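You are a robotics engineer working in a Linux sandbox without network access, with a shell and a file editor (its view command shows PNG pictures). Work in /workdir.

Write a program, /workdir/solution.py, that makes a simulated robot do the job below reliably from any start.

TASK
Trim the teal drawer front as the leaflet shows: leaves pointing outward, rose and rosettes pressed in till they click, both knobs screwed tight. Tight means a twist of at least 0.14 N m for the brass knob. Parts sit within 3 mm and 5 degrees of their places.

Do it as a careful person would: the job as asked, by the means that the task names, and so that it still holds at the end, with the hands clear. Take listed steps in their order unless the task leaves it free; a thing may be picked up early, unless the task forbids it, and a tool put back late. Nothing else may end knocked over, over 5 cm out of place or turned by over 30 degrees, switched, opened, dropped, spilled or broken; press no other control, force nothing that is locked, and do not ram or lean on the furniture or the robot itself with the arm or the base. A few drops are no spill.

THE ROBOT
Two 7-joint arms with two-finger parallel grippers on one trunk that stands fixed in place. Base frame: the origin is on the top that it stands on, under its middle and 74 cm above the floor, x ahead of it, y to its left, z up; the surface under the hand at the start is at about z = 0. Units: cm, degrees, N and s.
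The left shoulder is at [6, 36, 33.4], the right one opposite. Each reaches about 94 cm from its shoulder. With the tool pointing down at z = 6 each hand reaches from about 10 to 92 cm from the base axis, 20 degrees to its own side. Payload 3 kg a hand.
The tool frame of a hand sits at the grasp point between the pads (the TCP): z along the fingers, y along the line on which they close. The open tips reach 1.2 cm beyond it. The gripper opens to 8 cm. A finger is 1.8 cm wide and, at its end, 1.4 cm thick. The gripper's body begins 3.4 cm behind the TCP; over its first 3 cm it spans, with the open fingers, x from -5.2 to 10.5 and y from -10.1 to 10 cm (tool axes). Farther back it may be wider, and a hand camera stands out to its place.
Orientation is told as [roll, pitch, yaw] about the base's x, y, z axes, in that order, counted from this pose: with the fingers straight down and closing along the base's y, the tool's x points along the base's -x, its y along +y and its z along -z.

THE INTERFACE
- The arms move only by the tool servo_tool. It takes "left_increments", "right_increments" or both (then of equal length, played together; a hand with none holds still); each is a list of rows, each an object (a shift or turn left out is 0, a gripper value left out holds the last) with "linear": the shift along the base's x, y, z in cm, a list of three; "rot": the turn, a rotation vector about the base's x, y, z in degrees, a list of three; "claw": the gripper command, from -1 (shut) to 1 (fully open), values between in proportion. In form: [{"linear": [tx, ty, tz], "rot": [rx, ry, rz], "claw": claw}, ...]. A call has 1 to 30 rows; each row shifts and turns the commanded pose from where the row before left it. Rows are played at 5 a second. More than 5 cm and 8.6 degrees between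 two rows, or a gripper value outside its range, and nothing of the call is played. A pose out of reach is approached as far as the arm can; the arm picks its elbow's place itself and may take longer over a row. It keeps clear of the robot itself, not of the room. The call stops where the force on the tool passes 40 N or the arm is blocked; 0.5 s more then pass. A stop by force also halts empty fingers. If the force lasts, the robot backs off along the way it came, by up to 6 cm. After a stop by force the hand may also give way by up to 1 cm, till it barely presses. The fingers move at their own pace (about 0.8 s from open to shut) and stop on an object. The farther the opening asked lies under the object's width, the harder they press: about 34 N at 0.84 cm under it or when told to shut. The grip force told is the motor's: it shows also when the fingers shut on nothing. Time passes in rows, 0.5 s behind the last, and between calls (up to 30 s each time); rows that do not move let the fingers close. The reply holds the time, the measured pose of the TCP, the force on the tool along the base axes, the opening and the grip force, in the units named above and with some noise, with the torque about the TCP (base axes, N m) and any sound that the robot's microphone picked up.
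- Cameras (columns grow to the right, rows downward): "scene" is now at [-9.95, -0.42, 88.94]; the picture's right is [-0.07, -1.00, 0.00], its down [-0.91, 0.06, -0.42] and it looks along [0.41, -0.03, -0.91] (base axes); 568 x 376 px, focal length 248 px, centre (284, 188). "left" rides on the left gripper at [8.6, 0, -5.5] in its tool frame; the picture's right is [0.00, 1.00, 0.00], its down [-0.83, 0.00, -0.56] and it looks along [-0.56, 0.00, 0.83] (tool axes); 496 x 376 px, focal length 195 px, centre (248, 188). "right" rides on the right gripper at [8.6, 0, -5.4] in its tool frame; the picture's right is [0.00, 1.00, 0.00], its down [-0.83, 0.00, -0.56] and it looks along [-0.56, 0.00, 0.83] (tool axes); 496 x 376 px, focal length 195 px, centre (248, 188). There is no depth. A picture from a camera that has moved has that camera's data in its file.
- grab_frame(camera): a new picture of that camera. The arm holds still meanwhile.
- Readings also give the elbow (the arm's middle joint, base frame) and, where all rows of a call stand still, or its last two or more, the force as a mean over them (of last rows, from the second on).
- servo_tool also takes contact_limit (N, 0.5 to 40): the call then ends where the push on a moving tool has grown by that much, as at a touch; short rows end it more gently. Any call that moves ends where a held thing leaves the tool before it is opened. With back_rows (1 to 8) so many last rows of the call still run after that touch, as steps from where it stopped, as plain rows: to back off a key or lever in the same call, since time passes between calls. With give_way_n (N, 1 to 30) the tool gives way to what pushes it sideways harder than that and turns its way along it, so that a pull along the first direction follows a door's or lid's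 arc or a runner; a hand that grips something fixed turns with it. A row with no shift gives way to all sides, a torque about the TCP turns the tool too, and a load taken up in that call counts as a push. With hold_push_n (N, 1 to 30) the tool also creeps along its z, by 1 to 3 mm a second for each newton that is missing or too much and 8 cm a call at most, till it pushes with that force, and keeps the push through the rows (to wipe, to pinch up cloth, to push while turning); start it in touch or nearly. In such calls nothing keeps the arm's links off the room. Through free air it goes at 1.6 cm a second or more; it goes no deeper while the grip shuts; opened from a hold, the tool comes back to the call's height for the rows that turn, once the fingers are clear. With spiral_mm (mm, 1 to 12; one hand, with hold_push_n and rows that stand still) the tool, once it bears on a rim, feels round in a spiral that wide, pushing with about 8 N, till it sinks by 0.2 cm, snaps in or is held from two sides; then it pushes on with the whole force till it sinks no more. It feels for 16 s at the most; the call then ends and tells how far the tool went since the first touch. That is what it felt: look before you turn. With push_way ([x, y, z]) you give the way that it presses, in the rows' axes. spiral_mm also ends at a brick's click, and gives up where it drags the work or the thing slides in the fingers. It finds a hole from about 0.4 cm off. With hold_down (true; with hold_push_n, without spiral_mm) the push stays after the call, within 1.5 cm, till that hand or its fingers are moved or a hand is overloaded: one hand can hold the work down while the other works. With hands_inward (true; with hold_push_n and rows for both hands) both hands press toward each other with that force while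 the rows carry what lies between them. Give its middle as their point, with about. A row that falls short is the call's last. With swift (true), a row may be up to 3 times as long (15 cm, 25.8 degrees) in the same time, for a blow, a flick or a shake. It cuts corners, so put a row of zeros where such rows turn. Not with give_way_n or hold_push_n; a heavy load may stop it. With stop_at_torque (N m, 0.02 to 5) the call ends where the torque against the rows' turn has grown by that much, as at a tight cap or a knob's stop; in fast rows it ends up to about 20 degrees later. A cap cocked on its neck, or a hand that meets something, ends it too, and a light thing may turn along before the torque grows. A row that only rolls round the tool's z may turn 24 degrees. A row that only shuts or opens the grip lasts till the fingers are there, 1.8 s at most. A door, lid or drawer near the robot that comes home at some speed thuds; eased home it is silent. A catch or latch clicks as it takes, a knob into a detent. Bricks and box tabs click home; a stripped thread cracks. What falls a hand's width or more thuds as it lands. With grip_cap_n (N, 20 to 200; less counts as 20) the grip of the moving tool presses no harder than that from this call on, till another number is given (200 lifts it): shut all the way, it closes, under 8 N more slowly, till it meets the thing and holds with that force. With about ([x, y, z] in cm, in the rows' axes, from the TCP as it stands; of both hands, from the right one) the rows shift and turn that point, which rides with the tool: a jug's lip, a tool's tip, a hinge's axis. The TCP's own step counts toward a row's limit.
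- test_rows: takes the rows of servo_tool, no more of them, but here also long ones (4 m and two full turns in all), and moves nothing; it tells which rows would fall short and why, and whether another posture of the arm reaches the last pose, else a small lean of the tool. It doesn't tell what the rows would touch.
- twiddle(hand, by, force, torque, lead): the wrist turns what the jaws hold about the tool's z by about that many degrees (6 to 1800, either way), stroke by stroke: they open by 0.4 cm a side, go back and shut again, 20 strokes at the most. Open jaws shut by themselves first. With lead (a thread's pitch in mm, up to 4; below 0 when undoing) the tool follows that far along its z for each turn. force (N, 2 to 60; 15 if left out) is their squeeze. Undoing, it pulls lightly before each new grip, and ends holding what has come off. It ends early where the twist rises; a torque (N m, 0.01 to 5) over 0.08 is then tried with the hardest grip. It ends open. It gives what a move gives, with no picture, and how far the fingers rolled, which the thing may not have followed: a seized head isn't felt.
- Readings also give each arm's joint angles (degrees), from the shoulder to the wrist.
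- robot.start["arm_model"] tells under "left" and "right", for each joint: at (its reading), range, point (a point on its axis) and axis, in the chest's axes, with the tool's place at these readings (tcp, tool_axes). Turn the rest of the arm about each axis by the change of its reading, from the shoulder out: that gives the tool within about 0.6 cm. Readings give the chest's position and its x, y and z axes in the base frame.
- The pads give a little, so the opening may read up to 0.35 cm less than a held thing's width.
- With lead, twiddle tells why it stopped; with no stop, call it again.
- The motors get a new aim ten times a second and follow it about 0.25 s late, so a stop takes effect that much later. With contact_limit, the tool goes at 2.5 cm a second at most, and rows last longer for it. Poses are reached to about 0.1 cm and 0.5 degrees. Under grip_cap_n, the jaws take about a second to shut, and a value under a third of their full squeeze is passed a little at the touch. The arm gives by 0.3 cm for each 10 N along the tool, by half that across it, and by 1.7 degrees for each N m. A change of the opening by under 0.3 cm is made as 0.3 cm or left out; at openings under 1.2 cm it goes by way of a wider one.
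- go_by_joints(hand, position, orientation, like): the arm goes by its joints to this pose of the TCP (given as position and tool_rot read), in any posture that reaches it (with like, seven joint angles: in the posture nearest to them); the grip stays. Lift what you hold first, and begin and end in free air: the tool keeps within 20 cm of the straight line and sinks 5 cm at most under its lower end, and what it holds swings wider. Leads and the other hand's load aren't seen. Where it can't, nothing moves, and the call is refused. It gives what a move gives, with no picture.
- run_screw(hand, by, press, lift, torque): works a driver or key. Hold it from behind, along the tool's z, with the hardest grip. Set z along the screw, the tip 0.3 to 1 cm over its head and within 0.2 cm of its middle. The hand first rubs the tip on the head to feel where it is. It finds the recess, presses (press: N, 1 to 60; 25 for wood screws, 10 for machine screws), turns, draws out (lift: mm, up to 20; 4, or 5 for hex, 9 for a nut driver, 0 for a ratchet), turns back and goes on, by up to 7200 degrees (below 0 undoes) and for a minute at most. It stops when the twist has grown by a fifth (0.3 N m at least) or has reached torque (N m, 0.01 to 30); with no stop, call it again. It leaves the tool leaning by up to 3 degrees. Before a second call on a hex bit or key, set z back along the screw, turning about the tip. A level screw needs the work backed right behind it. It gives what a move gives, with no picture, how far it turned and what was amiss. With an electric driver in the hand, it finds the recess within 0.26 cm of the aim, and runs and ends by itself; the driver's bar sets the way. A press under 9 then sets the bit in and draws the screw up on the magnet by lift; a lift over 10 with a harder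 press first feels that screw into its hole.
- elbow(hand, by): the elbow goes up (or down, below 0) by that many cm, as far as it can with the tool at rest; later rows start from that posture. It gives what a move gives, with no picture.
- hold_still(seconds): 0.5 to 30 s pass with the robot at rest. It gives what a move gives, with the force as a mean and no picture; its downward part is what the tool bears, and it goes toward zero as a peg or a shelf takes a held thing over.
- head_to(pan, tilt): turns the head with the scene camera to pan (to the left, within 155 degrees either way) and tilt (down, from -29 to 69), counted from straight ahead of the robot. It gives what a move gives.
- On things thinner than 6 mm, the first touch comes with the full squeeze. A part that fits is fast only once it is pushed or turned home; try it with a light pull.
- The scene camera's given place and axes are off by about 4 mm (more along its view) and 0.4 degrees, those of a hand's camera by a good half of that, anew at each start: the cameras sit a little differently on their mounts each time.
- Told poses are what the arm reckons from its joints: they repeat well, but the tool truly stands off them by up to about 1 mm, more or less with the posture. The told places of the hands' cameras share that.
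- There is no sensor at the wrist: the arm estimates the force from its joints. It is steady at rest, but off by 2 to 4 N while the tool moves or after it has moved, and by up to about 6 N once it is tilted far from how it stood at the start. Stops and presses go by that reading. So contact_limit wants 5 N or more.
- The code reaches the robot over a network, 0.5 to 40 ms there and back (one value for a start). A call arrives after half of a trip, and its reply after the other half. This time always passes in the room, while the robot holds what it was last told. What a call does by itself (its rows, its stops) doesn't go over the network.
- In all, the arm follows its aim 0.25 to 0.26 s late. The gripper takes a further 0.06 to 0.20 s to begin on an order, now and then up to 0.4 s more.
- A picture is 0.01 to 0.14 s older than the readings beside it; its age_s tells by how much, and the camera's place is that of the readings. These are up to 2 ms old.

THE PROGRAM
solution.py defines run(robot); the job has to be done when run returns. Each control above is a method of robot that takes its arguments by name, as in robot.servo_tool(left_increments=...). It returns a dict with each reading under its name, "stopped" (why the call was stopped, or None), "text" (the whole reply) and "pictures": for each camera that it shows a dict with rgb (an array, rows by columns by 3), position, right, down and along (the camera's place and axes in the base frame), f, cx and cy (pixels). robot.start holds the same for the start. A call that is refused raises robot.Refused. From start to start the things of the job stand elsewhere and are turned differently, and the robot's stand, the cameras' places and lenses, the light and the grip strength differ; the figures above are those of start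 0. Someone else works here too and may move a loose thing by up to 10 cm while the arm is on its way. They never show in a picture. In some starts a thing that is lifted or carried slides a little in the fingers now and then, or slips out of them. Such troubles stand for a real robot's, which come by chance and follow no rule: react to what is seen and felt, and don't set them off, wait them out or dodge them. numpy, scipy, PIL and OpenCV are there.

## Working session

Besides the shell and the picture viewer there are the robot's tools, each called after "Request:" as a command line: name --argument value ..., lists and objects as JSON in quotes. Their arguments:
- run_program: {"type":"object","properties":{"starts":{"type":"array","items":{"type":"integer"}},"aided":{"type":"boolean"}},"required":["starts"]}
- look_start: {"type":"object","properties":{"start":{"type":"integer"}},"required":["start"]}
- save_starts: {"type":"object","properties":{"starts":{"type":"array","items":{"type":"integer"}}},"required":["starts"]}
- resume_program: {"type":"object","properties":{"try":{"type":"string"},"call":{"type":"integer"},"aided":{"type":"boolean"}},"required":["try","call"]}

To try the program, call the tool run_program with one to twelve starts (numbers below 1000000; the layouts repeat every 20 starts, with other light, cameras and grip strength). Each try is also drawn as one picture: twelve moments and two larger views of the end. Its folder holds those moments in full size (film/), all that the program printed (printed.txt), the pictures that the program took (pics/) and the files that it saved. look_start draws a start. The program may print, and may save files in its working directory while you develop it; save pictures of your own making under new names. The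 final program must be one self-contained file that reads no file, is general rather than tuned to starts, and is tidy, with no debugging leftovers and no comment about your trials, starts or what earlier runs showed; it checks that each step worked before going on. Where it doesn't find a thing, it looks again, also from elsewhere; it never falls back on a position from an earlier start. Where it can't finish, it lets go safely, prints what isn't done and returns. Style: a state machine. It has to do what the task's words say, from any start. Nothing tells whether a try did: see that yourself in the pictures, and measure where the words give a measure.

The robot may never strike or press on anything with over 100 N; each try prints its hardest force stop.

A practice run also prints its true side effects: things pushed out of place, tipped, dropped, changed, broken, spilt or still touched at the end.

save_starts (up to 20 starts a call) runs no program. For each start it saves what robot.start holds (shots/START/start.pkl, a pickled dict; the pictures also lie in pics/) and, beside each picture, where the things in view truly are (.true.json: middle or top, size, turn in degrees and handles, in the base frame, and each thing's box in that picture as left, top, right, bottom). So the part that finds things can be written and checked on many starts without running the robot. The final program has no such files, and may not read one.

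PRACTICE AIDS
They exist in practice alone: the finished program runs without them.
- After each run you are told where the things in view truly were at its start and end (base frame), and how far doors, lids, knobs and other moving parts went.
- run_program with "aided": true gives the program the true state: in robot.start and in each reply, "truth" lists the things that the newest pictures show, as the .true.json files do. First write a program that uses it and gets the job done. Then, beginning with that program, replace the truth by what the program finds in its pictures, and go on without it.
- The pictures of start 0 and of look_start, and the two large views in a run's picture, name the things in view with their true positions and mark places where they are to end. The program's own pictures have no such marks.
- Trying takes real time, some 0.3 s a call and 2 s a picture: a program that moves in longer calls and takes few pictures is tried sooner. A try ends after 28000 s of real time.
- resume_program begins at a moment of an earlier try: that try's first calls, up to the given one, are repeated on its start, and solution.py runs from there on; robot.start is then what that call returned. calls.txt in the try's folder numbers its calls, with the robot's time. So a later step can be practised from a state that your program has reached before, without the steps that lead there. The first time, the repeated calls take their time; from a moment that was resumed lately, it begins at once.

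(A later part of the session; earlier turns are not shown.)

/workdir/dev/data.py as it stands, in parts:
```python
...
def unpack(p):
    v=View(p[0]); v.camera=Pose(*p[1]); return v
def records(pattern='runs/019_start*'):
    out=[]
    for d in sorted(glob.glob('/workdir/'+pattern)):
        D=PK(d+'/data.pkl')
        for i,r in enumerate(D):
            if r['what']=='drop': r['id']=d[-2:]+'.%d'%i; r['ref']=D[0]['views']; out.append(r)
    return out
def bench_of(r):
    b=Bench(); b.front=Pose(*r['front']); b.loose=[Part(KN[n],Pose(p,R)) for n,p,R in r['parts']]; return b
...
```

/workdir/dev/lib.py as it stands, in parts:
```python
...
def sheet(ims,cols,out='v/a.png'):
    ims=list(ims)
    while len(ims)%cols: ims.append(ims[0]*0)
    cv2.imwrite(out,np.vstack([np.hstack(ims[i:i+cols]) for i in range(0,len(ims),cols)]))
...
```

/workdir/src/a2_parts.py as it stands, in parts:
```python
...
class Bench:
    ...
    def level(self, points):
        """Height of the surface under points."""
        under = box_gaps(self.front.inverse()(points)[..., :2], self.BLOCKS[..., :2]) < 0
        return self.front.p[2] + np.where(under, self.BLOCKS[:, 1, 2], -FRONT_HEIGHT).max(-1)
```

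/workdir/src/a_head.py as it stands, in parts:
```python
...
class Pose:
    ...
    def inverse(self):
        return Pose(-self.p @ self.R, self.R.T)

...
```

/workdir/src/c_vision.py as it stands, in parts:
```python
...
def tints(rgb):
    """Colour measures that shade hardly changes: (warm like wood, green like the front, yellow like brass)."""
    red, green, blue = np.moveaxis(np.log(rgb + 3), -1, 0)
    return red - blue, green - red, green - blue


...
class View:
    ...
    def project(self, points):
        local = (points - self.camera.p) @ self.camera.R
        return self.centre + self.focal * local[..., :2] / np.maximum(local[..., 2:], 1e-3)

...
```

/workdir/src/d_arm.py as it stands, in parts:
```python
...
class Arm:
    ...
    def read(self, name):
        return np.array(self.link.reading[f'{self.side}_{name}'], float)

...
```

View /workdir/v/a.png

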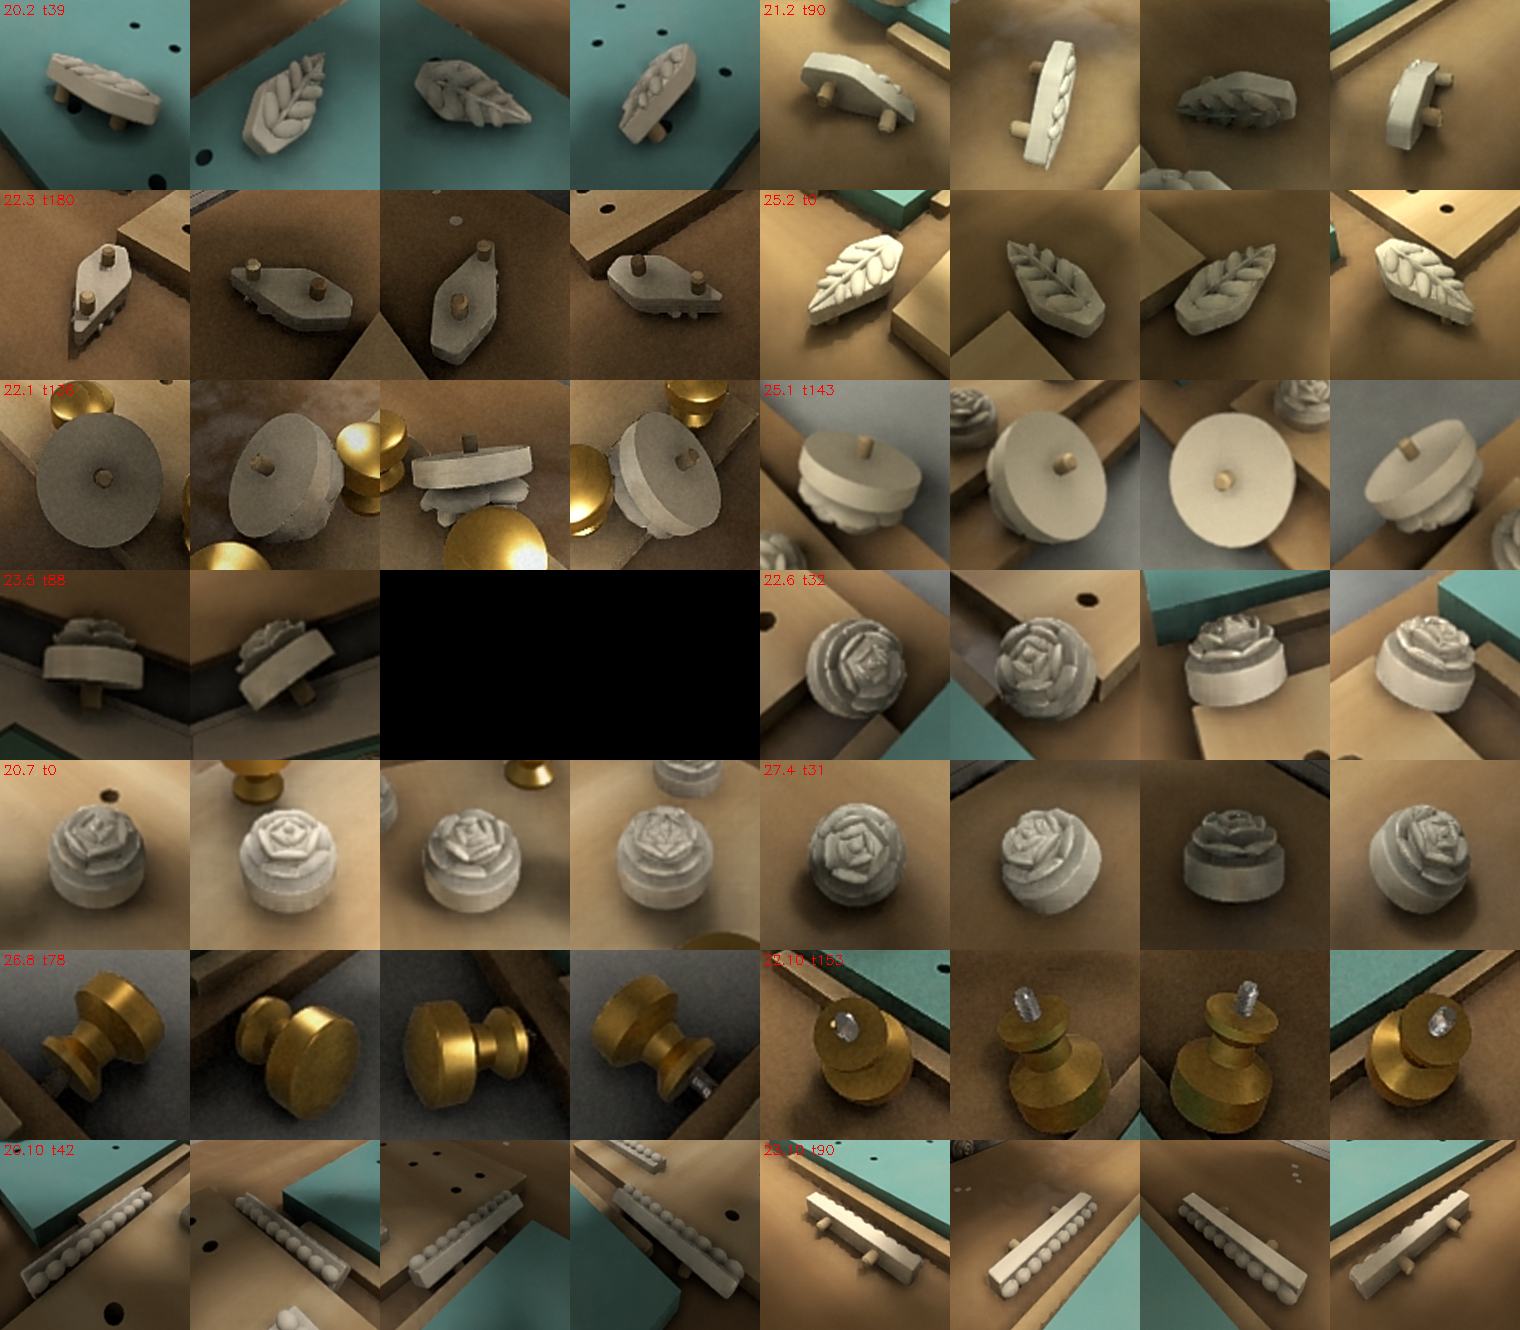

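```bash
cd /workdir && cat > dev/col2.py <<'E'
exec(open('/workdir/dev/data.py').read())
R=records(); ims=[]
for run in sorted({r['id'][:2] for r in R}):
  for side in (0,):
    im=np.full((300,380,3),255,np.uint8)
    for g in np.arange(-.4,1.7,.2): cv2.line(im,(int((g+.3)*200),0),(int((g+.3)*200),300),(200,200,200) if abs(g)>.01 else (0,0,0))
    for g in np.arange(-.6,.9,.2): cv2.line(im,(0,int(170-g*200)),(380,int(170-g*200)),(200,200,200) if abs(g)>.01 else (0,0,0))
    rng=np.random.default_rng(0)
    for r in R:
        if r['id'][:2]!=run or not r['target']: continue
        b=bench_of(r); c=np.array(r['target']['centre'])
        for p in r['views']:
            v=unpack(p); rgb=cv2.GaussianBlur(v.rgb,(0,0),1); w,g,y=tints(rgb)
            def put(P,col):
                px=v.project(P).round().astype(int); px=px[(px[:,0]>3)&(px[:,0]<490)&(px[:,1]>3)&(px[:,1]<230)]
                for a,bb in px: cv2.circle(im,(int((w[bb,a]+.3)*200),int(170-g[bb,a]*200)),1,col,-1)
            P=c+np.c_[rng.uniform(-14,14,(150,2)),np.zeros(150)]; P[:,2]=b.level(P)
            ok=np.ones(len(P),bool)
            for d in ((2,0,0),(-2,0,0),(0,2,0),(0,-2,0)): ok&=b.level(P+d)==P[:,2]
            for q in [t['centre'] for t in r['truth'] if t['size'][0]<17]: ok&=np.linalg.norm((P-q)[:,:2],axis=1)>4
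            loc=b.front.inverse()(P); ok&=(loc[:,0]<22)&(loc[:,0]>-15)
            for lev,col in ((-3.3,(255,0,0)),(-1.8,(0,60,130)),(-.6,(0,190,255)),(0,(0,160,0))): put(P[ok&(abs(loc[:,2]-lev)<.05)][:25],col)
            put(c+rng.normal(size=(14,3))*.15+[0,0,.2],(255,0,255) if r['kind']=='knob' else (0,0,255))
    cv2.putText(im,run,(300,20),0,.6,(0,0,0)); ims.append(im)
sheet(ims,4)
E
python3 dev/col2.py
```

```text
(no output)
```

View /workdir/v/a.png

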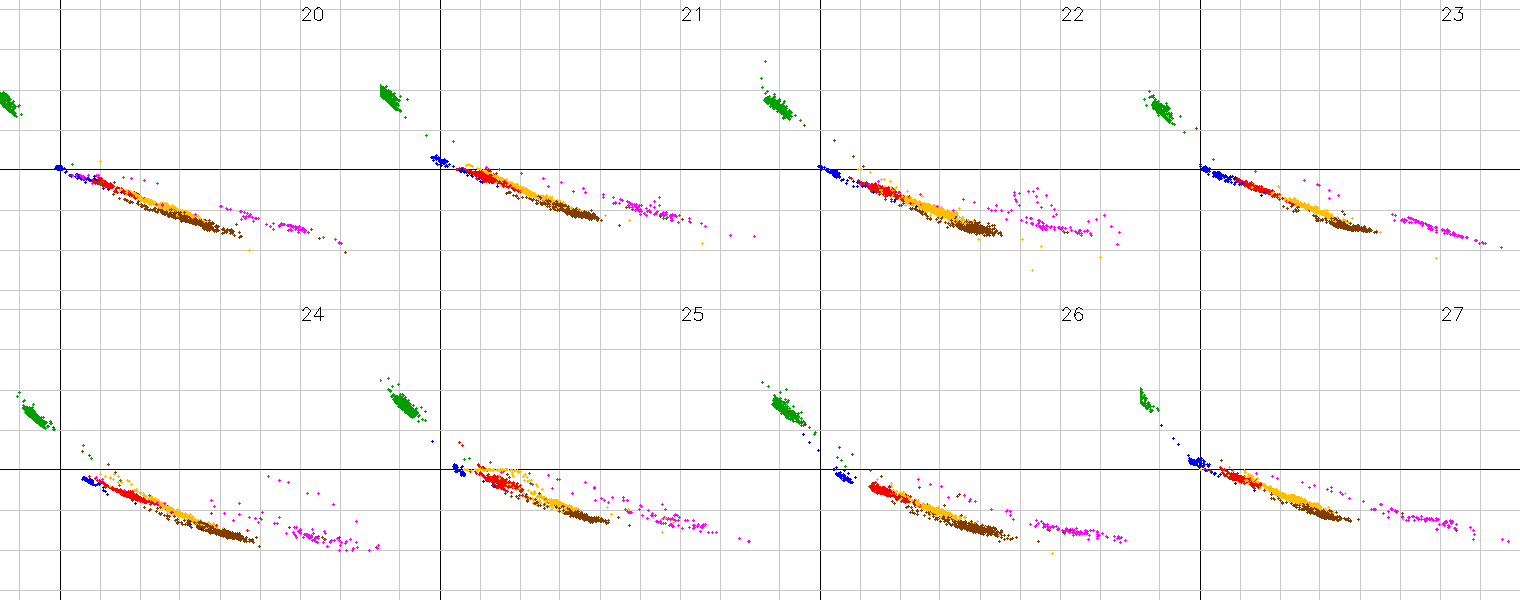

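```bash
cd /workdir && python3 - <<'E'
exec(open('/workdir/dev/data.py').read())
R={r['id']:r for r in records()}
ims=[]
for i in ('25.1','26.1','21.2'):
    r=R[i]
    for p,q in zip(r['rest'],r['ref']):
        im=p[0]['rgb'][...,::-1].copy(); cv2.circle(im,tuple(unpack(p).project(np.array(r['target']['centre'])).astype(int)),14,(0,0,255))
        ims.append(cv2.resize(im[:, :568] if im.shape[1]==496 else im[:,36:532],(496,376)))
sheet(ims,3)
E
```

```text
(no output)
```

View /workdir/v/a.png

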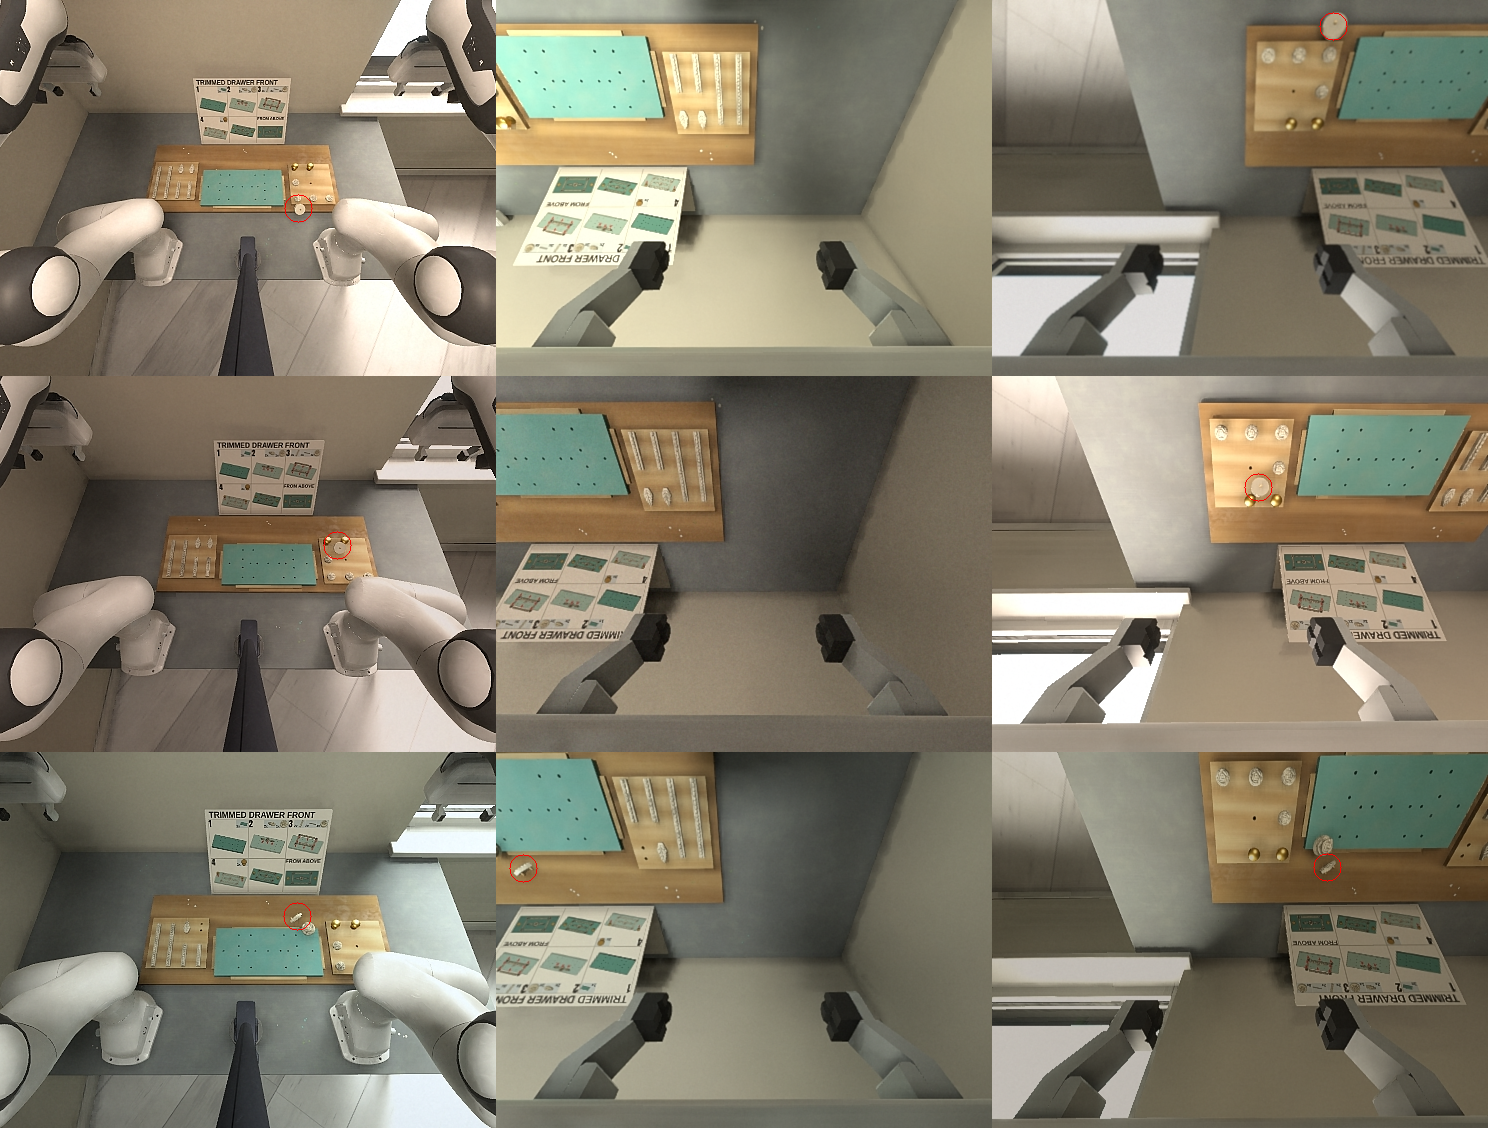

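```bash
cd /workdir && ls && wc -l src/*.py dev/*.py && cat src/a_head.py src/a2_parts.py
```

```text
dev
pics
runs
shots
solution.py
src
src_v1
src_v2
start0
v
   136 src/a2_parts.py
    99 src/a_head.py
   123 src/b_kin.py
   104 src/c2_parts.py
   150 src/c_vision.py
   190 src/d2_plan.py
   185 src/d_arm.py
   358 src/e_job.py
    37 dev/base.py
    25 dev/col2.py
    11 dev/colors.py
     6 dev/consts.py
    29 dev/data.py
    49 dev/dbg.py
    57 dev/drops.py
    20 dev/dry.py
    59 dev/exp.py
    39 dev/exp2.py
    18 dev/g1.py
    16 dev/g2.py
    24 dev/k1.py
    32 dev/k2.py
    21 dev/kin.py
    62 dev/kin2.py
   104 dev/kin3.py
    24 dev/lib.py
    13 dev/p1.py
    16 dev/show.py
    34 dev/stats.py
    21 dev/survey.py
    15 dev/t1.py
    13 dev/t2.py
    15 dev/t3.py
    20 dev/t4.py
    18 dev/t5.py
     9 dev/t6.py
     7 dev/t7.py
    11 dev/t8.py
  2170 total
"""Trims the teal drawer front with a rose, two leaves, four rosettes, four mouldings and two knobs.

Lengths are in cm, angles in degrees, forces in N; places are in the robot's base frame unless noted.
"""

import heapq
from dataclasses import dataclass
from itertools import islice, product

import cv2
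import numpy as np
from scipy.optimize import least_squares
from scipy.spatial import ConvexHull
from scipy.spatial.transform import Rotation as Rot

HANDS = ('left', 'right')
UP = np.array([0.0, 0.0, 1.0])
TOOL_DOWN = np.diag([-1.0, 1.0, -1.0])
FINGERTIP = 1.2
HAND_CORNERS = np.array([(0, 0, FINGERTIP), (10.6, 1.2, -5.2), (10.6, -1.2, -5.2), (10.6, 0, -8), (-5.3, 0, -4.4),
                         *product((1.9, -1.9), (10.1, -10.1), (-3.4, -11.5)), (0, -8, -18)])
MAST = (np.zeros(3), np.array([-8.0, 0, 90]), 5)

FRONT_SIZE = np.array([17.4, 36.0])
FRONT_HEIGHT = 3.3
TRAY_DEPTH = 0.6
CARRY_HEIGHT = 4.3
HOLES = np.array([(0, 0)] + [(x, s * y) for s in (1, -1) for x, y in (
    (0, 4.3), (0, 6.9), (1.8, 10), (-1.8, 10), (6, 5.8), (-6, 5.8), (6, 10), (-6, 10), (0, 15.2))])


class Trouble(Exception):
    """A step did not work out."""


def spin(yaw):
    return Rot.from_euler('z', yaw, degrees=True).as_matrix()


def turned(rotation_vector):
    return Rot.from_rotvec(rotation_vector, degrees=True).as_matrix()


def tool_frame(yaw, lean=0.0, roll=0.0):
    """Fingers down and turned by yaw; a positive lean tips the hand toward its camera's side."""
    return Rot.from_euler('ZXY', [yaw, roll, -lean], degrees=True).as_matrix() @ TOOL_DOWN


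def unit(vector):
    return vector / np.linalg.norm(vector, axis=-1, keepdims=True)


def wrap(angle, period=360.0):
    return (angle + period / 2) % period - period / 2


def floats(values):
    return [float(v) for v in values]


@dataclass
class Pose:
    """A place and a turn."""
    p: np.ndarray
    R: np.ndarray

    @staticmethod
    def upright(p, yaw):
        return Pose(np.array(p, float), spin(yaw))

    @property
    def yaw(self):
        return float(np.degrees(np.arctan2(self.R[1, 0], self.R[0, 0])))

    def __call__(self, points):
        return self.p + np.asarray(points, float) @ self.R.T

    def __matmul__(self, other):
        return Pose(self(other.p), self.R @ other.R)

    def inverse(self):
        return Pose(-self.p @ self.R, self.R.T)

    def shifted(self, by):
        return Pose(self.p + by, self.R)

    def raised(self, by):
        return self.shifted(by * UP)

    def turn_to(self, other):
        return Rot.from_matrix(other.R @ self.R.T).as_rotvec(degrees=True)

    def toward(self, other, share):
        return Pose(self.p + share * (other.p - self.p), turned(share * self.turn_to(other)) @ self.R)

    def backed(self, by):
        return self.shifted(-by * self.R[:, 2])


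# ---------------------------------------------------------------- the parts and their places

def lathe(*rings):
    """Points of a round body, from (radius, height) pairs."""
    angles = np.radians(np.arange(0, 360, 10))
    return np.array([(r * np.cos(a), r * np.sin(a), z) for r, z in rings for a in angles])


def mirrored(*points):
    return np.array([(x, side * y, z) for x, y, z in points for side in (1, -1)])


def moulding(length):
    half = length / 2
    return mirrored(*[(end * (half - inset), y, z) for end in (1, -1)
                      for inset, y, z in ((0, 0.7, 0), (0, 0.7, 0.8), (0.3, 0.3, 1.2), (0.5, 0.1, 1.35))])


def sample_surface(piece, density):
    """Points spread over a convex body, and the outward normals there."""
    hull = ConvexHull(piece)
    a, b, c = np.moveaxis(piece[hull.simplices], 1, 0)
    areas = np.cumsum(np.linalg.norm(np.cross(b - a, c - a), axis=1)) / 2
    faces = np.searchsorted(areas, np.arange(0.5 / density, areas[-1], 1 / density))
    u, v = (np.arange(len(faces))[:, None] * step % 1 for step in (0.7549, 0.5698))
    return a[faces] + np.sqrt(u) * ((1 - v) * (b - a)[faces] + v * (c - a)[faces]), hull.equations[faces, :3]


@dataclass(eq=False)
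class Kind:
    """A sort of part. Its frame lies in its foot, midway between its pins, with x along it."""
    name: str
    pieces: tuple
    height: float
    fixing: str
    pins: tuple = (0,)
    grips: tuple = (0,)
    waist: float = 0.45
    pin_length: float = 0.8

    def __post_init__(self):
        self.body = np.vstack(self.pieces)
        self.length, self.width, _ = np.ptp(self.body, axis=0)
        self.round = len(self.pins) == 1
        self.pin_roots = np.outer(self.pins, [1.0, 0, 0])
        pins = [root + lathe((0.25, 0), (0.25, -self.pin_length))[::6] for root in self.pin_roots]
        self.shell = np.vstack([self.body, *pins] + [sample_surface(piece, 4)[0] for piece in self.pieces])
        self.corners = self.shell[ConvexHull(self.shell).vertices]

    def pinches(self):
        """Where jaws can hold it: (point between them, line on which they close, width)."""
        x, y, z = np.eye(3)
        lines = [spin(yaw) @ y for yaw in range(0, 180, 30)] if self.round else [y]
        found = [(along * x + self.waist * z, line, self.width) for along in self.grips for line in lines]
        if self is LEAF:
            found.append((-0.25 * x + self.waist * z, x, self.length))
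        elif not self.round:
            found += [(along * x + self.height / 2 * z, z, self.height) for along in (0, 3.5, -3.5)]
        return found


LEAF_RIM = ((2.2, 0.12), (1.0, 0.6), (-0.4, 1.1), (-0.9, 1.15), (-2.7, 0.5))
LEAF_BODY = mirrored(*[(x, y, z) for x, y in LEAF_RIM for z in (0, 0.75)], (1, 0.4, 1.05), (-1.4, 0.6, 1.1))
LEAF = Kind('leaf', (LEAF_BODY,), 1.2, 'set', (-1.3, 1.3), (-0.7,))
LONG = Kind('long moulding', (moulding(16),), 1.4, 'set', (-5.8, 5.8), (0, 2, -2, 4, -4))
SHORT = Kind('short moulding', (moulding(8),), 1.4, 'set', (-1.8, 1.8), (0, 1.9, -1.9, 3, -3))
ROSE = Kind('rose', (lathe((2.3, 0), (2.3, 0.8), (2.05, 1.7), (1.2, 2.45)),), 2.6, 'click')
ROSETTE = Kind('rosette', (lathe((1.5, 0), (1.5, 0.8), (1.25, 1.4), (0.7, 1.8)),), 1.9, 'click')
KNOB = Kind('knob', (lathe((1.1, 0), (1.1, 0.15), (0.4, 0.8)), lathe((1.5, 1.9), (1.5, 2.9), (0.9, 3.2))),
            3.3, 'screw', waist=2.4, pin_length=0.9)
CAST_KINDS = (LEAF, LONG, SHORT, ROSE, ROSETTE)

# The leaflet's steps in their order: kind, place on the front (x across it, y along it) and turn.
LEAFLET = ((ROSE, 0, 0, 0), (LEAF, 0, -5.6, -90), (LEAF, 0, 5.6, 90),
           (ROSETTE, -6, 10, 0), (ROSETTE, -6, -10, 0), (ROSETTE, 6, 10, 0), (ROSETTE, 6, -10, 0),
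           (LONG, -6, 0, 90), (LONG, 6, 0, 90), (SHORT, 0, -10, 0), (SHORT, 0, 10, 0),
           (KNOB, 0, 15.2, 0), (KNOB, 0, -15.2, 0))


@dataclass(eq=False)
class Part:
    kind: Kind
    pose: Pose

    def distance(self, points):
        """How far points lie outside the part's footprint, seen from above."""
        reach = (self.kind.length - self.kind.width) / 2
        middle = (self.kind.body[:, 0].max() + self.kind.body[:, 0].min()) / 2
        ends = self.pose([(middle - reach, 0, 0), (middle + reach, 0, 0)])[:, :2]
        return segment_distance(np.atleast_2d(points)[:, :2], *ends) - self.kind.width / 2


def boxes(*spans):
    """Lower and upper corners, from the ranges of x, y and z."""
    return np.array(spans, float).reshape(-1, 3, 2).transpose(0, 2, 1)


def box_gaps(points, corners):
    """Signed distance of each point from each box."""
    beyond = np.maximum(corners[:, 0] - points[..., None, :], points[..., None, :] - corners[:, 1])
    return np.linalg.norm(np.maximum(beyond, 0), axis=-1) + np.minimum(beyond.max(-1), 0)


class Bench:
    """The drawer front, the parts, and what stands round the front in its frame: table, board, trays, rails, leaflet."""

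    BLOCKS = boxes((-99, 99, -99, 99, -99, -FRONT_HEIGHT), (-11, 24, -43, 43, -99, -1.8),
                   (-6, 13.5, 21, 41.2, -99, -TRAY_DEPTH), (-8, 12.2, -40.7, -21.5, -99, -TRAY_DEPTH),
                   (-9.7, 9.7, -12.5, 12.5, -99, -0.7), (-6, 6, -19.2, 19.2, -99, -0.7), (-8.7, 8.7, -18, 18, -99, 0))
    LEAFLET_FRAME = Pose(np.array([25, 0, -FRONT_HEIGHT]), turned([0, 27, 0]))
    LEAFLET_BOX = boxes((0, 15, -24, 24, 0, 30))

    def __init__(self):
        self.front = Pose.upright((28, 0, FRONT_HEIGHT), 0)
        self.loose, self.seated = [], []

    @property
    def parts(self):
        return self.loose + [Part(part.kind, self.front @ part.pose) for part in self.seated]

    def gap(self, points):
        """How far points are from all this."""
        local = self.front.inverse()(points)
        leaflet = box_gaps(self.LEAFLET_FRAME.inverse()(local), self.LEAFLET_BOX)[..., 0]
        return np.minimum(box_gaps(local, self.BLOCKS).min(-1), leaflet)

    def above(self, tool, load):
        """The tool raised till it and its load, given as points in its frame, clear all parts."""
        return tool.raised(self.front.p[2] + CARRY_HEIGHT - tool(np.vstack([HAND_CORNERS, load]))[:, 2].min())

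    def level(self, points):
        """Height of the surface under points."""
        under = box_gaps(self.front.inverse()(points)[..., :2], self.BLOCKS[..., :2]) < 0
        return self.front.p[2] + np.where(under, self.BLOCKS[:, 1, 2], -FRONT_HEIGHT).max(-1)
```

```bash
cd /workdir && cat src/b_kin.py src/c_vision.py
```

```text
# ---------------------------------------------------------------- the arm's model

def segment_distance(points, a, b):
    t = np.clip((points - a) @ (b - a) / max((b - a) @ (b - a), 1e-9), 0, 1)
    return np.linalg.norm(points - a - t[:, None] * (b - a), axis=1)


class Chain:
    """Kinematics of one arm, for choosing postures and joint paths."""

    JOINT_MARGINS = np.array([12, 10, 12, 4, 5, 4, 10.0])
    SEEDS = ((20, 0, 125, 0, 35), (15, -45, 155, -145, -20), (15, 45, 155, 145, -20), (20, 0, 130, 0, 105),
             (20, 0, 130, 80, 80), (20, 0, 130, -80, 80), (30, 0, 110, 145, 45), (30, 0, 110, -145, 45))

    def __init__(self, model, chest, bench):
        self.at = np.array(model['at'], float)
        self.low, self.high = np.array(model['range'], float).T
        self.points = np.array(model['point']) + chest
        self.axes = unit(np.array(model['axis'], float))
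        self.cross = np.array([np.cross(np.eye(3), a) for a in self.axes])
        self.cross_squared = self.cross @ self.cross
        self.tool = Pose(np.array(model['tcp']) + chest, Rot.from_matrix(np.array(model['tool_axes']).T).as_matrix())
        self.shoulder = self.points[0]
        self.obstacles, self.bench = [MAST], bench

    def forward(self, q):
        """The tool's pose, and a point on each joint's axis with that axis."""
        angles = np.radians(q - self.at)[:, None, None]
        turns = np.eye(3) + np.sin(angles) * self.cross + (1 - np.cos(angles)) * self.cross_squared
        R, t = np.eye(3), np.zeros(3)
        points, axes = np.empty((7, 3)), np.empty((7, 3))
        for i in range(7):
            points[i], axes[i] = R @ self.points[i] + t, R @ self.axes[i]
            R = R @ turns[i]
            t = points[i] - R @ self.points[i]
        return Pose(t, R) @ self.tool, points, axes

    def jacobian(self, q):
        tool, joints, axes = self.forward(q)
        return tool, np.vstack([np.cross(axes, tool.p - joints).T, 20 * axes.T])

    def limbs(self, q):
        """Capsules (two ends and a radius) round column, shoulder, upper arm, elbow, forearm and wrist."""
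        tool, joints, axes = self.forward(q)
        shoulder, upper, elbow, wrist = joints[[0, 2, 3, 4]]
        return [(shoulder * [1, 1, 0], shoulder, 7), (shoulder - 6.5 * axes[1], shoulder + 6.5 * axes[1], 6.5),
                (shoulder, upper, 6), (elbow - 6 * axes[3], elbow + 6 * axes[3], 6.5), (elbow, wrist, 7),
                (tool(-24 * UP), tool(-12 * UP), 5.5)]

    def clearance(self, q):
        """Least gap from hand and forearm to the arm's own root and the obstacles, and from its wrist to the bench."""
        tool, joints, axes = self.forward(q)
        elbow, wrist = joints[[3, 4]]
        forearm = unit(elbow - wrist)
        balls = np.vstack([tool(HAND_CORNERS), tool(np.outer([-8, -16, -24], UP)),
                           wrist - 8.5 * axes[5] + np.outer([0, 7, 14], forearm), wrist + 6 * axes[5], elbow])
        radii = np.r_[np.full(len(HAND_CORNERS), 1.0), np.full(3, 5.5), np.full(4, 4.5), 10]
        gaps = [(segment_distance(balls, a, b) - radius - radii)[:-1] for a, b, radius in self.limbs(q)[:3]]
        gaps += [segment_distance(balls, a, b) - radius - radii for a, b, radius in self.obstacles]
        gaps.append(self.bench.gap(balls[-7:]) - radii[-7:] - 1.5)
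        return min(gap.min() for gap in gaps)

    def strain(self, q):
        """Cost of a posture: near its joints' ends, a singularity or an obstacle, or with the elbow swung out."""
        ends = (np.exp((self.low - q) / self.JOINT_MARGINS) + np.exp((q - self.high) / self.JOINT_MARGINS)).sum()
        swung = 1e-5 * q[2] ** 2 + (q[1] * np.sin(np.radians(q[2])) / 45) ** 2
        stiffness = np.linalg.svd(self.jacobian(q)[1], compute_uv=False)[-1]
        return 3 * ends + swung + (3 / (stiffness + 0.3)) ** 2 + np.exp(min(5, (2.7 - self.clearance(q)) / 1.2))

    def solve(self, goal, seed, easing=0):
        """Joint angles near seed for a tool pose, eased along the self-motion; None if out of reach."""
        q = np.clip(seed, self.low + 1, self.high - 1)
        stride = 6.0
        for _ in range(40 + 3 * easing):
            tool, jacobian = self.jacobian(q)
            error = np.r_[goal.p - tool.p, 20 * np.radians(tool.turn_to(goal))]
            size = np.linalg.norm(error)
            damped = jacobian @ jacobian.T + (0.01 + 0.3 * size) * np.eye(6)
            step = np.degrees(jacobian.T @ np.linalg.solve(damped, error))
            step /= max(1, np.abs(step).max() / 15)
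            if size < 0.3 and easing and stride > 1:
                easing -= 1
                free = np.linalg.svd(jacobian)[2][6] * stride
                best = min((0, 1, -1), key=lambda way: self.strain(q + step + way * free))
                step += best * free
                stride *= 1 if best else 0.5
            elif size < 0.01:
                return q
            q = np.clip(q + step, self.low + 0.5, self.high - 0.5)
        return None

    def follow(self, q, *goals):
        """The postures of straight moves from posture q through the goals; none if the arm falls short."""
        path = [q]
        for goal in goals:
            start = self.forward(path[-1])[0]
            count = int(max(np.linalg.norm(goal.p - start.p) / 2.5, np.linalg.norm(start.turn_to(goal)) / 10)) + 1
            for step in range(1, count + 1):
                path.append(self.solve(start.toward(goal, step / count), path[-1]))
                if path[-1] is None or np.abs(path[-1] - path[-2]).max() > 25:
                    return []
        return path

    def effort(self, path):
        return max(map(self.strain, path), default=np.inf)

    def stations(self, hover, work):
        """(strain, posture) at hover, best first, for an arm that is to go straight on to work."""
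        offset = work(-20 * UP) - self.shoulder
        bearing = np.degrees(np.arctan2(offset[1], offset[0])) * self.axes[0][2]
        seeds = [np.array([bearing - twist, lean, twist, *rest, 0.0]) for lean, twist, *rest in self.SEEDS]
        found = []
        for seed in sorted(seeds, key=lambda q: -self.forward(q)[0].R[:, 2] @ work.R[:, 2])[:3]:
            tool, _, axes = self.forward(seed)
            middle = (self.low[6] + self.high[6]) / 2
            seed[6] = middle + wrap(tool.turn_to(work) @ axes[6] - middle)
            q = self.solve(hover.toward(work, 0.5), seed, easing=25)
            if q is not None and not (abs(q[4]) > 90 and q[1] < 0):
                path = self.follow(q, work, hover)
                found += [(self.effort(path), path[-1])] if path else []
        return sorted(found, key=lambda station: station[0])


# ---------------------------------------------------------------- seeing

def disc(diameter):
    size = 2 * int(diameter / 2) + 1
    return cv2.getStructuringElement(cv2.MORPH_ELLIPSE, (size, size))


def tints(rgb):
    """Colour measures that shade hardly changes: (warm like wood, green like the front, yellow like brass)."""
    red, green, blue = np.moveaxis(np.log(rgb + 3), -1, 0)
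    return red - blue, green - red, green - blue


def camera_pose(picture):
    return Pose(np.array(picture['position'], float),
                np.array([picture['right'], picture['down'], picture['along']], float).T)


class View:
    """A picture with its camera, corrected by the mount's shift and turn."""

    def __init__(self, picture, mount=np.zeros(6)):
        self.picture = picture
        self.camera = camera_pose(picture) @ Pose(mount[:3], turned(mount[3:]))
        self.focal = picture['f']
        self.centre = np.array([picture['cx'], picture['cy']]) - 0.5

    @property
    def rgb(self):
        return cv2.GaussianBlur(self.picture['rgb'].astype(np.float32), (0, 0), 0.6)

    def project(self, points):
        local = (points - self.camera.p) @ self.camera.R
        return self.centre + self.focal * local[..., :2] / np.maximum(local[..., 2:], 1e-3)

    def cast(self, pixels, z):
        rays = np.insert((pixels - self.centre) / self.focal, 2, 1, axis=-1) @ self.camera.R.T
        return self.camera.p + rays * (z - self.camera.p[2]) / rays[..., 2:]

    def plan(self, middle, reach, cell, picture=None):
        """The level plane through middle as seen from above: values, the cells' places, and which are in view."""
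        x, y = (np.arange(-r, r, cell) for r in np.broadcast_to(reach, 2))
        places = middle + np.stack(np.meshgrid(x, y, [0.0], indexing='ij'), -1)[:, :, 0]
        pixels = self.project(places).astype(np.float32)
        seen = ((pixels >= 0) & (pixels <= 2 * self.centre)).all(-1)
        picture = self.rgb if picture is None else picture
        return cv2.remap(picture, pixels, None, cv2.INTER_LINEAR, borderMode=cv2.BORDER_REPLICATE), places, seen


def blobs(mask):
    count, labels, boxes, _ = cv2.connectedComponentsWithStats(mask.astype(np.uint8))
    for label in range(1, count):
        left, top, wide, high, _ = boxes[label]
        yield np.argwhere(labels[top:top + high, left:left + wide] == label) + [top, left]


def footprint(points):
    """Middle, length, width and heading of the smallest rectangle round points on a level plane."""
    middle, (a, b), angle = cv2.minAreaRect(points[:, :2].astype(np.float32))
    return np.array([*middle, points[0, 2]]), max(a, b), min(a, b), angle if a >= b else angle + 90


def find_front(view):
    """Rough pose of the drawer front, whose y runs along its length, or None."""
    cell = 0.25
    rgb, places, seen = view.plan(np.array([40, 0, FRONT_HEIGHT]), (35, 60), cell)
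    green = np.where(seen & (rgb.max(-1) > 25), tints(rgb)[1], 0)
    for level in (0.22, 0.16, 0.3, 0.1):
        for cells in blobs(cv2.morphologyEx((green > level).astype(np.uint8), cv2.MORPH_OPEN, disc(5))):
            middle, length, width, heading = footprint(places[tuple(cells.T)])
            if np.abs([width, length] - FRONT_SIZE).max() < 2.5 and len(cells) * cell ** 2 > 0.6 * length * width:
                return Pose.upright(middle, wrap(heading - 90, 180))
    return None


def find_holes(view, middle, reach, in_front):
    """Middles of the pin holes that lie fully in view round middle, in the teal front or else in wood."""
    cell = 0.05
    rgb, places, seen = view.plan(middle, reach, cell)
    light = cv2.GaussianBlur(rgb.sum(-1), (0, 0), 1)
    dark = 1 - light / np.maximum(cv2.morphologyEx(light, cv2.MORPH_CLOSE, np.ones((25, 25))), 1)
    warm, green, _ = tints(cv2.GaussianBlur(rgb, (0, 0), 1.5))
    ground = seen & (dark < 0.2) & (green > 0.12 if in_front else warm > 0.3)
    offsets = np.argwhere(disc(25)) - 12
    rim = np.linalg.norm(offsets, axis=1) > 10.5
    holes = []
    for cells in blobs(dark > 0.22):
        around = np.round(cells.mean(0)).astype(int) + offsets
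        if not 50 < len(cells) < 330 or around.min() < 0 or (around.max(0) >= dark.shape).any():
            continue
        around = tuple(around.T)
        spread = np.sqrt(np.linalg.eigvalsh(np.cov(cells.T)))
        if spread[0] > 0.62 * spread[1] and ground[around][rim].mean() > 0.93:
            weight = np.clip(dark[around] / dark[around].max() - 0.25, 0, 0.35)
            holes.append(weight @ places[around] / weight.sum())
    return np.reshape(holes, (-1, 3))


def match_holes(holes, front, slack):
    """Pairs (holes seen, their places on the front) that agree best, for a front up to slack away."""
    pattern = np.insert(HOLES, 2, 0, axis=1)
    offsets = holes[:, None] - front(pattern)
    shifts = offsets[np.linalg.norm(offsets, axis=2) < slack]
    best = np.empty((0, 2), int)
    for shift in sorted(shifts, key=np.linalg.norm):
        pairs = np.argwhere(np.linalg.norm(offsets - shift, axis=2) < 0.25 + 0.25 * slack)
        best = pairs if len(pairs) > len(best) else best
    return holes[best[:, 0]], pattern[best[:, 1]]


def calibrate(pictures, front, level=None):
    """Camera mount and front's pose from pictures of the hole pattern; level is the front's height, if felt."""
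    sights = []
    for picture in pictures:
        view = View(picture)
        holes, pattern = match_holes(find_holes(view, front.p, 22, True), front, 2.5)
        if len(holes) < 6:
            raise Trouble('the holes of the front are not in view')
        sights.append((picture, view.project(holes), pattern))

    def misfit(x):
        mount, pose, sways = x[:6], Pose.upright(x[6:9], x[9]), x[10:].reshape(-1, 3)
        errors = [(View(picture, mount).project(pose(pattern) + sway) - pixels).ravel() / 0.25
                  for (picture, pixels, pattern), sway in zip(sights, sways)]
        felt = 0 if level is None else (x[8] - level) / 0.01
        return np.concatenate(errors + [mount / 0.3, sways.ravel() / 0.03, [felt]])

    x = np.r_[np.zeros(6), front.p, front.yaw, np.zeros(3 * len(sights))]
    x = least_squares(misfit, least_squares(misfit, x).x, loss='soft_l1').x
    if np.median(np.abs(misfit(x))) > 3:
        raise Trouble('the pictures of the front do not agree')
    return x[:6], Pose.upright(x[6:9], x[9])


def track_front(view, front, near):
    """The front's pose corrected by the holes in view, most exactly near a point; None without holes."""
    holes, pattern = match_holes(find_holes(view, front.p, 20, True), front, 0.8)
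    if not len(holes):
        return None
    errors = (holes - front(pattern))[:, :2]
    trust = 1 / (0.015 + 0.003 * np.linalg.norm(holes - near, axis=1))

    def misfit(x):
        moved = nudged(front, np.array([x[0], x[1], 0, 0, 0, x[2]]))
        return np.r_[((holes - moved(pattern))[:, :2] * trust[:, None]).ravel(), x / [0.3, 0.3, 0.25]]

    x = least_squares(misfit, np.zeros(3), loss='soft_l1').x
    return nudged(front, np.array([x[0], x[1], 0, 0, 0, x[2]]))
```

```bash
cd /workdir && cat src/c2_parts.py
```

```text
def contrast(view, kind, on_front):
    """A picture whose value rises from a part of this kind to the ground beside it."""
    warm, green, yellow = tints(view.rgb)
    if on_front:
        return -0.25 * warm if kind is KNOB else 0.7 * green
    return -0.6 * yellow if kind is KNOB else warm


def outline(view, kind, pose):
    """A part's outline in a view: its points in the part's frame, their pixels, and outward normals there."""
    projected = [view.project(pose(piece)).astype(np.float32) for piece in kind.pieces]
    hulls = [cv2.convexHull(pixels, returnPoints=False)[:, 0] for pixels in projected]
    points, normals = [], []
    for piece, pixels, hull in zip(kind.pieces, projected, hulls):
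        for a, b in zip(hull, np.roll(hull, -1)):
            edge = pixels[b] - pixels[a]
            length = np.linalg.norm(edge)
            count = int(np.clip(length / 2 + 0.5, 1, 60))
            points.append(piece[a] + np.outer((np.arange(count) + 0.5) / count, piece[b] - piece[a]))
            normals.append(np.tile(edge[::-1] * [1, -1] / length, (count, 1)))
    points, normals = np.vstack(points), np.vstack(normals)
    pixels = view.project(pose(points))
    shown = ((pixels > 3) & (pixels < 2 * view.centre - 3)).all(1)
    for corners, hull in zip(projected, hulls):
        shown &= [cv2.pointPolygonTest(corners[hull], floats(p), False) < 0 for p in pixels + normals]
    return points[shown], pixels[shown], normals[shown]


def nudged(pose, by):
    """The pose after a shift and a turn (six numbers) in its own frame."""
    return pose @ Pose(by[:3], turned(by[3:]))


def fit_outline(view, kind, pose, picture, freedoms, slack):
    """Moves a part's pose, within the freedoms of nudged, till its outline lies on edges up to slack away.

    Returns the pose and the share of the outline that the picture bears out.
    """
    scale = view.focal / np.linalg.norm(pose.p - view.camera.p)
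    basis = np.diag([0.01, 0.01, 0.01, 0.1, 0.1, 0.1])[list(freedoms)]
    for reach in np.maximum(np.array([1, 1, 0.5, 0.25, 0, 0]) * slack * scale, 2.5):
        points, pixels, normals = outline(view, kind, pose)
        if len(points) < 12:
            return pose, 0.0
        steps = np.arange(-reach - 1.5, reach + 1.6, 0.25)
        spots = (pixels[:, None] + steps[:, None] * normals[:, None]).astype(np.float32)
        profiles = cv2.remap(picture, spots, None, cv2.INTER_LINEAR, borderMode=cv2.BORDER_REPLICATE)
        rises = profiles[:, 12:] - profiles[:, :-12]
        offsets = steps[6:-6][np.argmax(rises * (1 - 0.3 * (steps[6:-6] / reach) ** 2), axis=1)]
        strength = np.clip(rises.max(1) / 0.06 - 1, 0, 1)
        slopes = np.array([((view.project(nudged(pose, b)(points)) - pixels) * normals).sum(1) for b in basis]).T
        slopes = np.column_stack([slopes, np.ones(len(points))])
        x = np.zeros(slopes.shape[1])
        for spread in np.linspace(reach, 0.7, 6):
            weights = strength / (1 + ((offsets - slopes @ x) / spread) ** 2) ** 2
            stiffness = np.diag(np.r_[np.full(len(basis), 0.002), 0.2 * len(points)])
            x = np.linalg.solve((slopes.T * weights) @ slopes + stiffness, slopes.T @ (weights * offsets))
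        pose = nudged(pose, x[:-1] @ basis)
    return pose, float(np.mean(strength * (np.abs(offsets - slopes @ x) < 1.3)))


def fit_standing(view, kind, pose, picture, slack=0.6):
    return fit_outline(view, kind, pose, picture, (0, 1) if kind.round else (0, 1, 5), slack)


def guess_parts(view, kinds, middle, picture, levels, waist):
    """Rough parts from the patches of picture, at any of these levels, that have the size of one of the kinds."""
    cell, guesses = 0.1, []
    values, places, seen = view.plan(middle + waist * UP, 20, cell, picture)
    values = np.where(seen, cv2.GaussianBlur(values, (0, 0), 1), -9)
    for level in levels:
        mask = cv2.morphologyEx((values < level).astype(np.uint8), cv2.MORPH_CLOSE, disc(7))
        for cells in blobs(cv2.morphologyEx(mask, cv2.MORPH_OPEN, disc(5))):
            centre, length, width, heading = footprint(places[tuple(cells.T)])
            for kind in kinds:
                excess = np.array([length - kind.length, width - kind.width])
                if excess.min() > -0.7 and excess.max() < 1.2 and len(cells) * cell ** 2 > 0.5 * length * width:
                    guesses += [(np.abs(excess).sum(), Part(kind, Pose.upright(centre - waist * UP, heading + turn)))
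                                for turn in ((0, 180) if kind is LEAF else (0,))]
    kept = []
    for _, part in sorted(guesses, key=lambda guess: guess[0]):
        if not any(part.kind is other.kind and np.linalg.norm(part.pose.p - other.pose.p) < 0.4
                   and (part.kind is not LEAF or abs(wrap(part.pose.yaw - other.pose.yaw)) < 90) for other in kept):
            kept.append(part)
    return kept


def find_parts(view, middle):
    """The parts that stand on wood round middle, at its height."""
    found = []
    for kinds, levels, waist, enough in (((KNOB,), np.arange(-0.5, -0.25, 0.03), 2.5, 0.55),
                                         (CAST_KINDS, np.arange(0.02, 0.62, 0.035), 0.8, 0.7)):
        picture = contrast(view, kinds[0], False)
        for guess in guess_parts(view, kinds, middle, picture, levels, waist):
            pose, share = fit_standing(view, guess.kind, guess.pose, picture)
            if share > enough:
                found.append((share + 0.02 * guess.kind.length, Part(guess.kind, pose)))
    parts = []
    for _, part in sorted(found, key=lambda fit: -fit[0]):
        if all(other.distance(part.pose.p)[0] > 0.3 for other in parts):
            parts.append(part)
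    return parts
```

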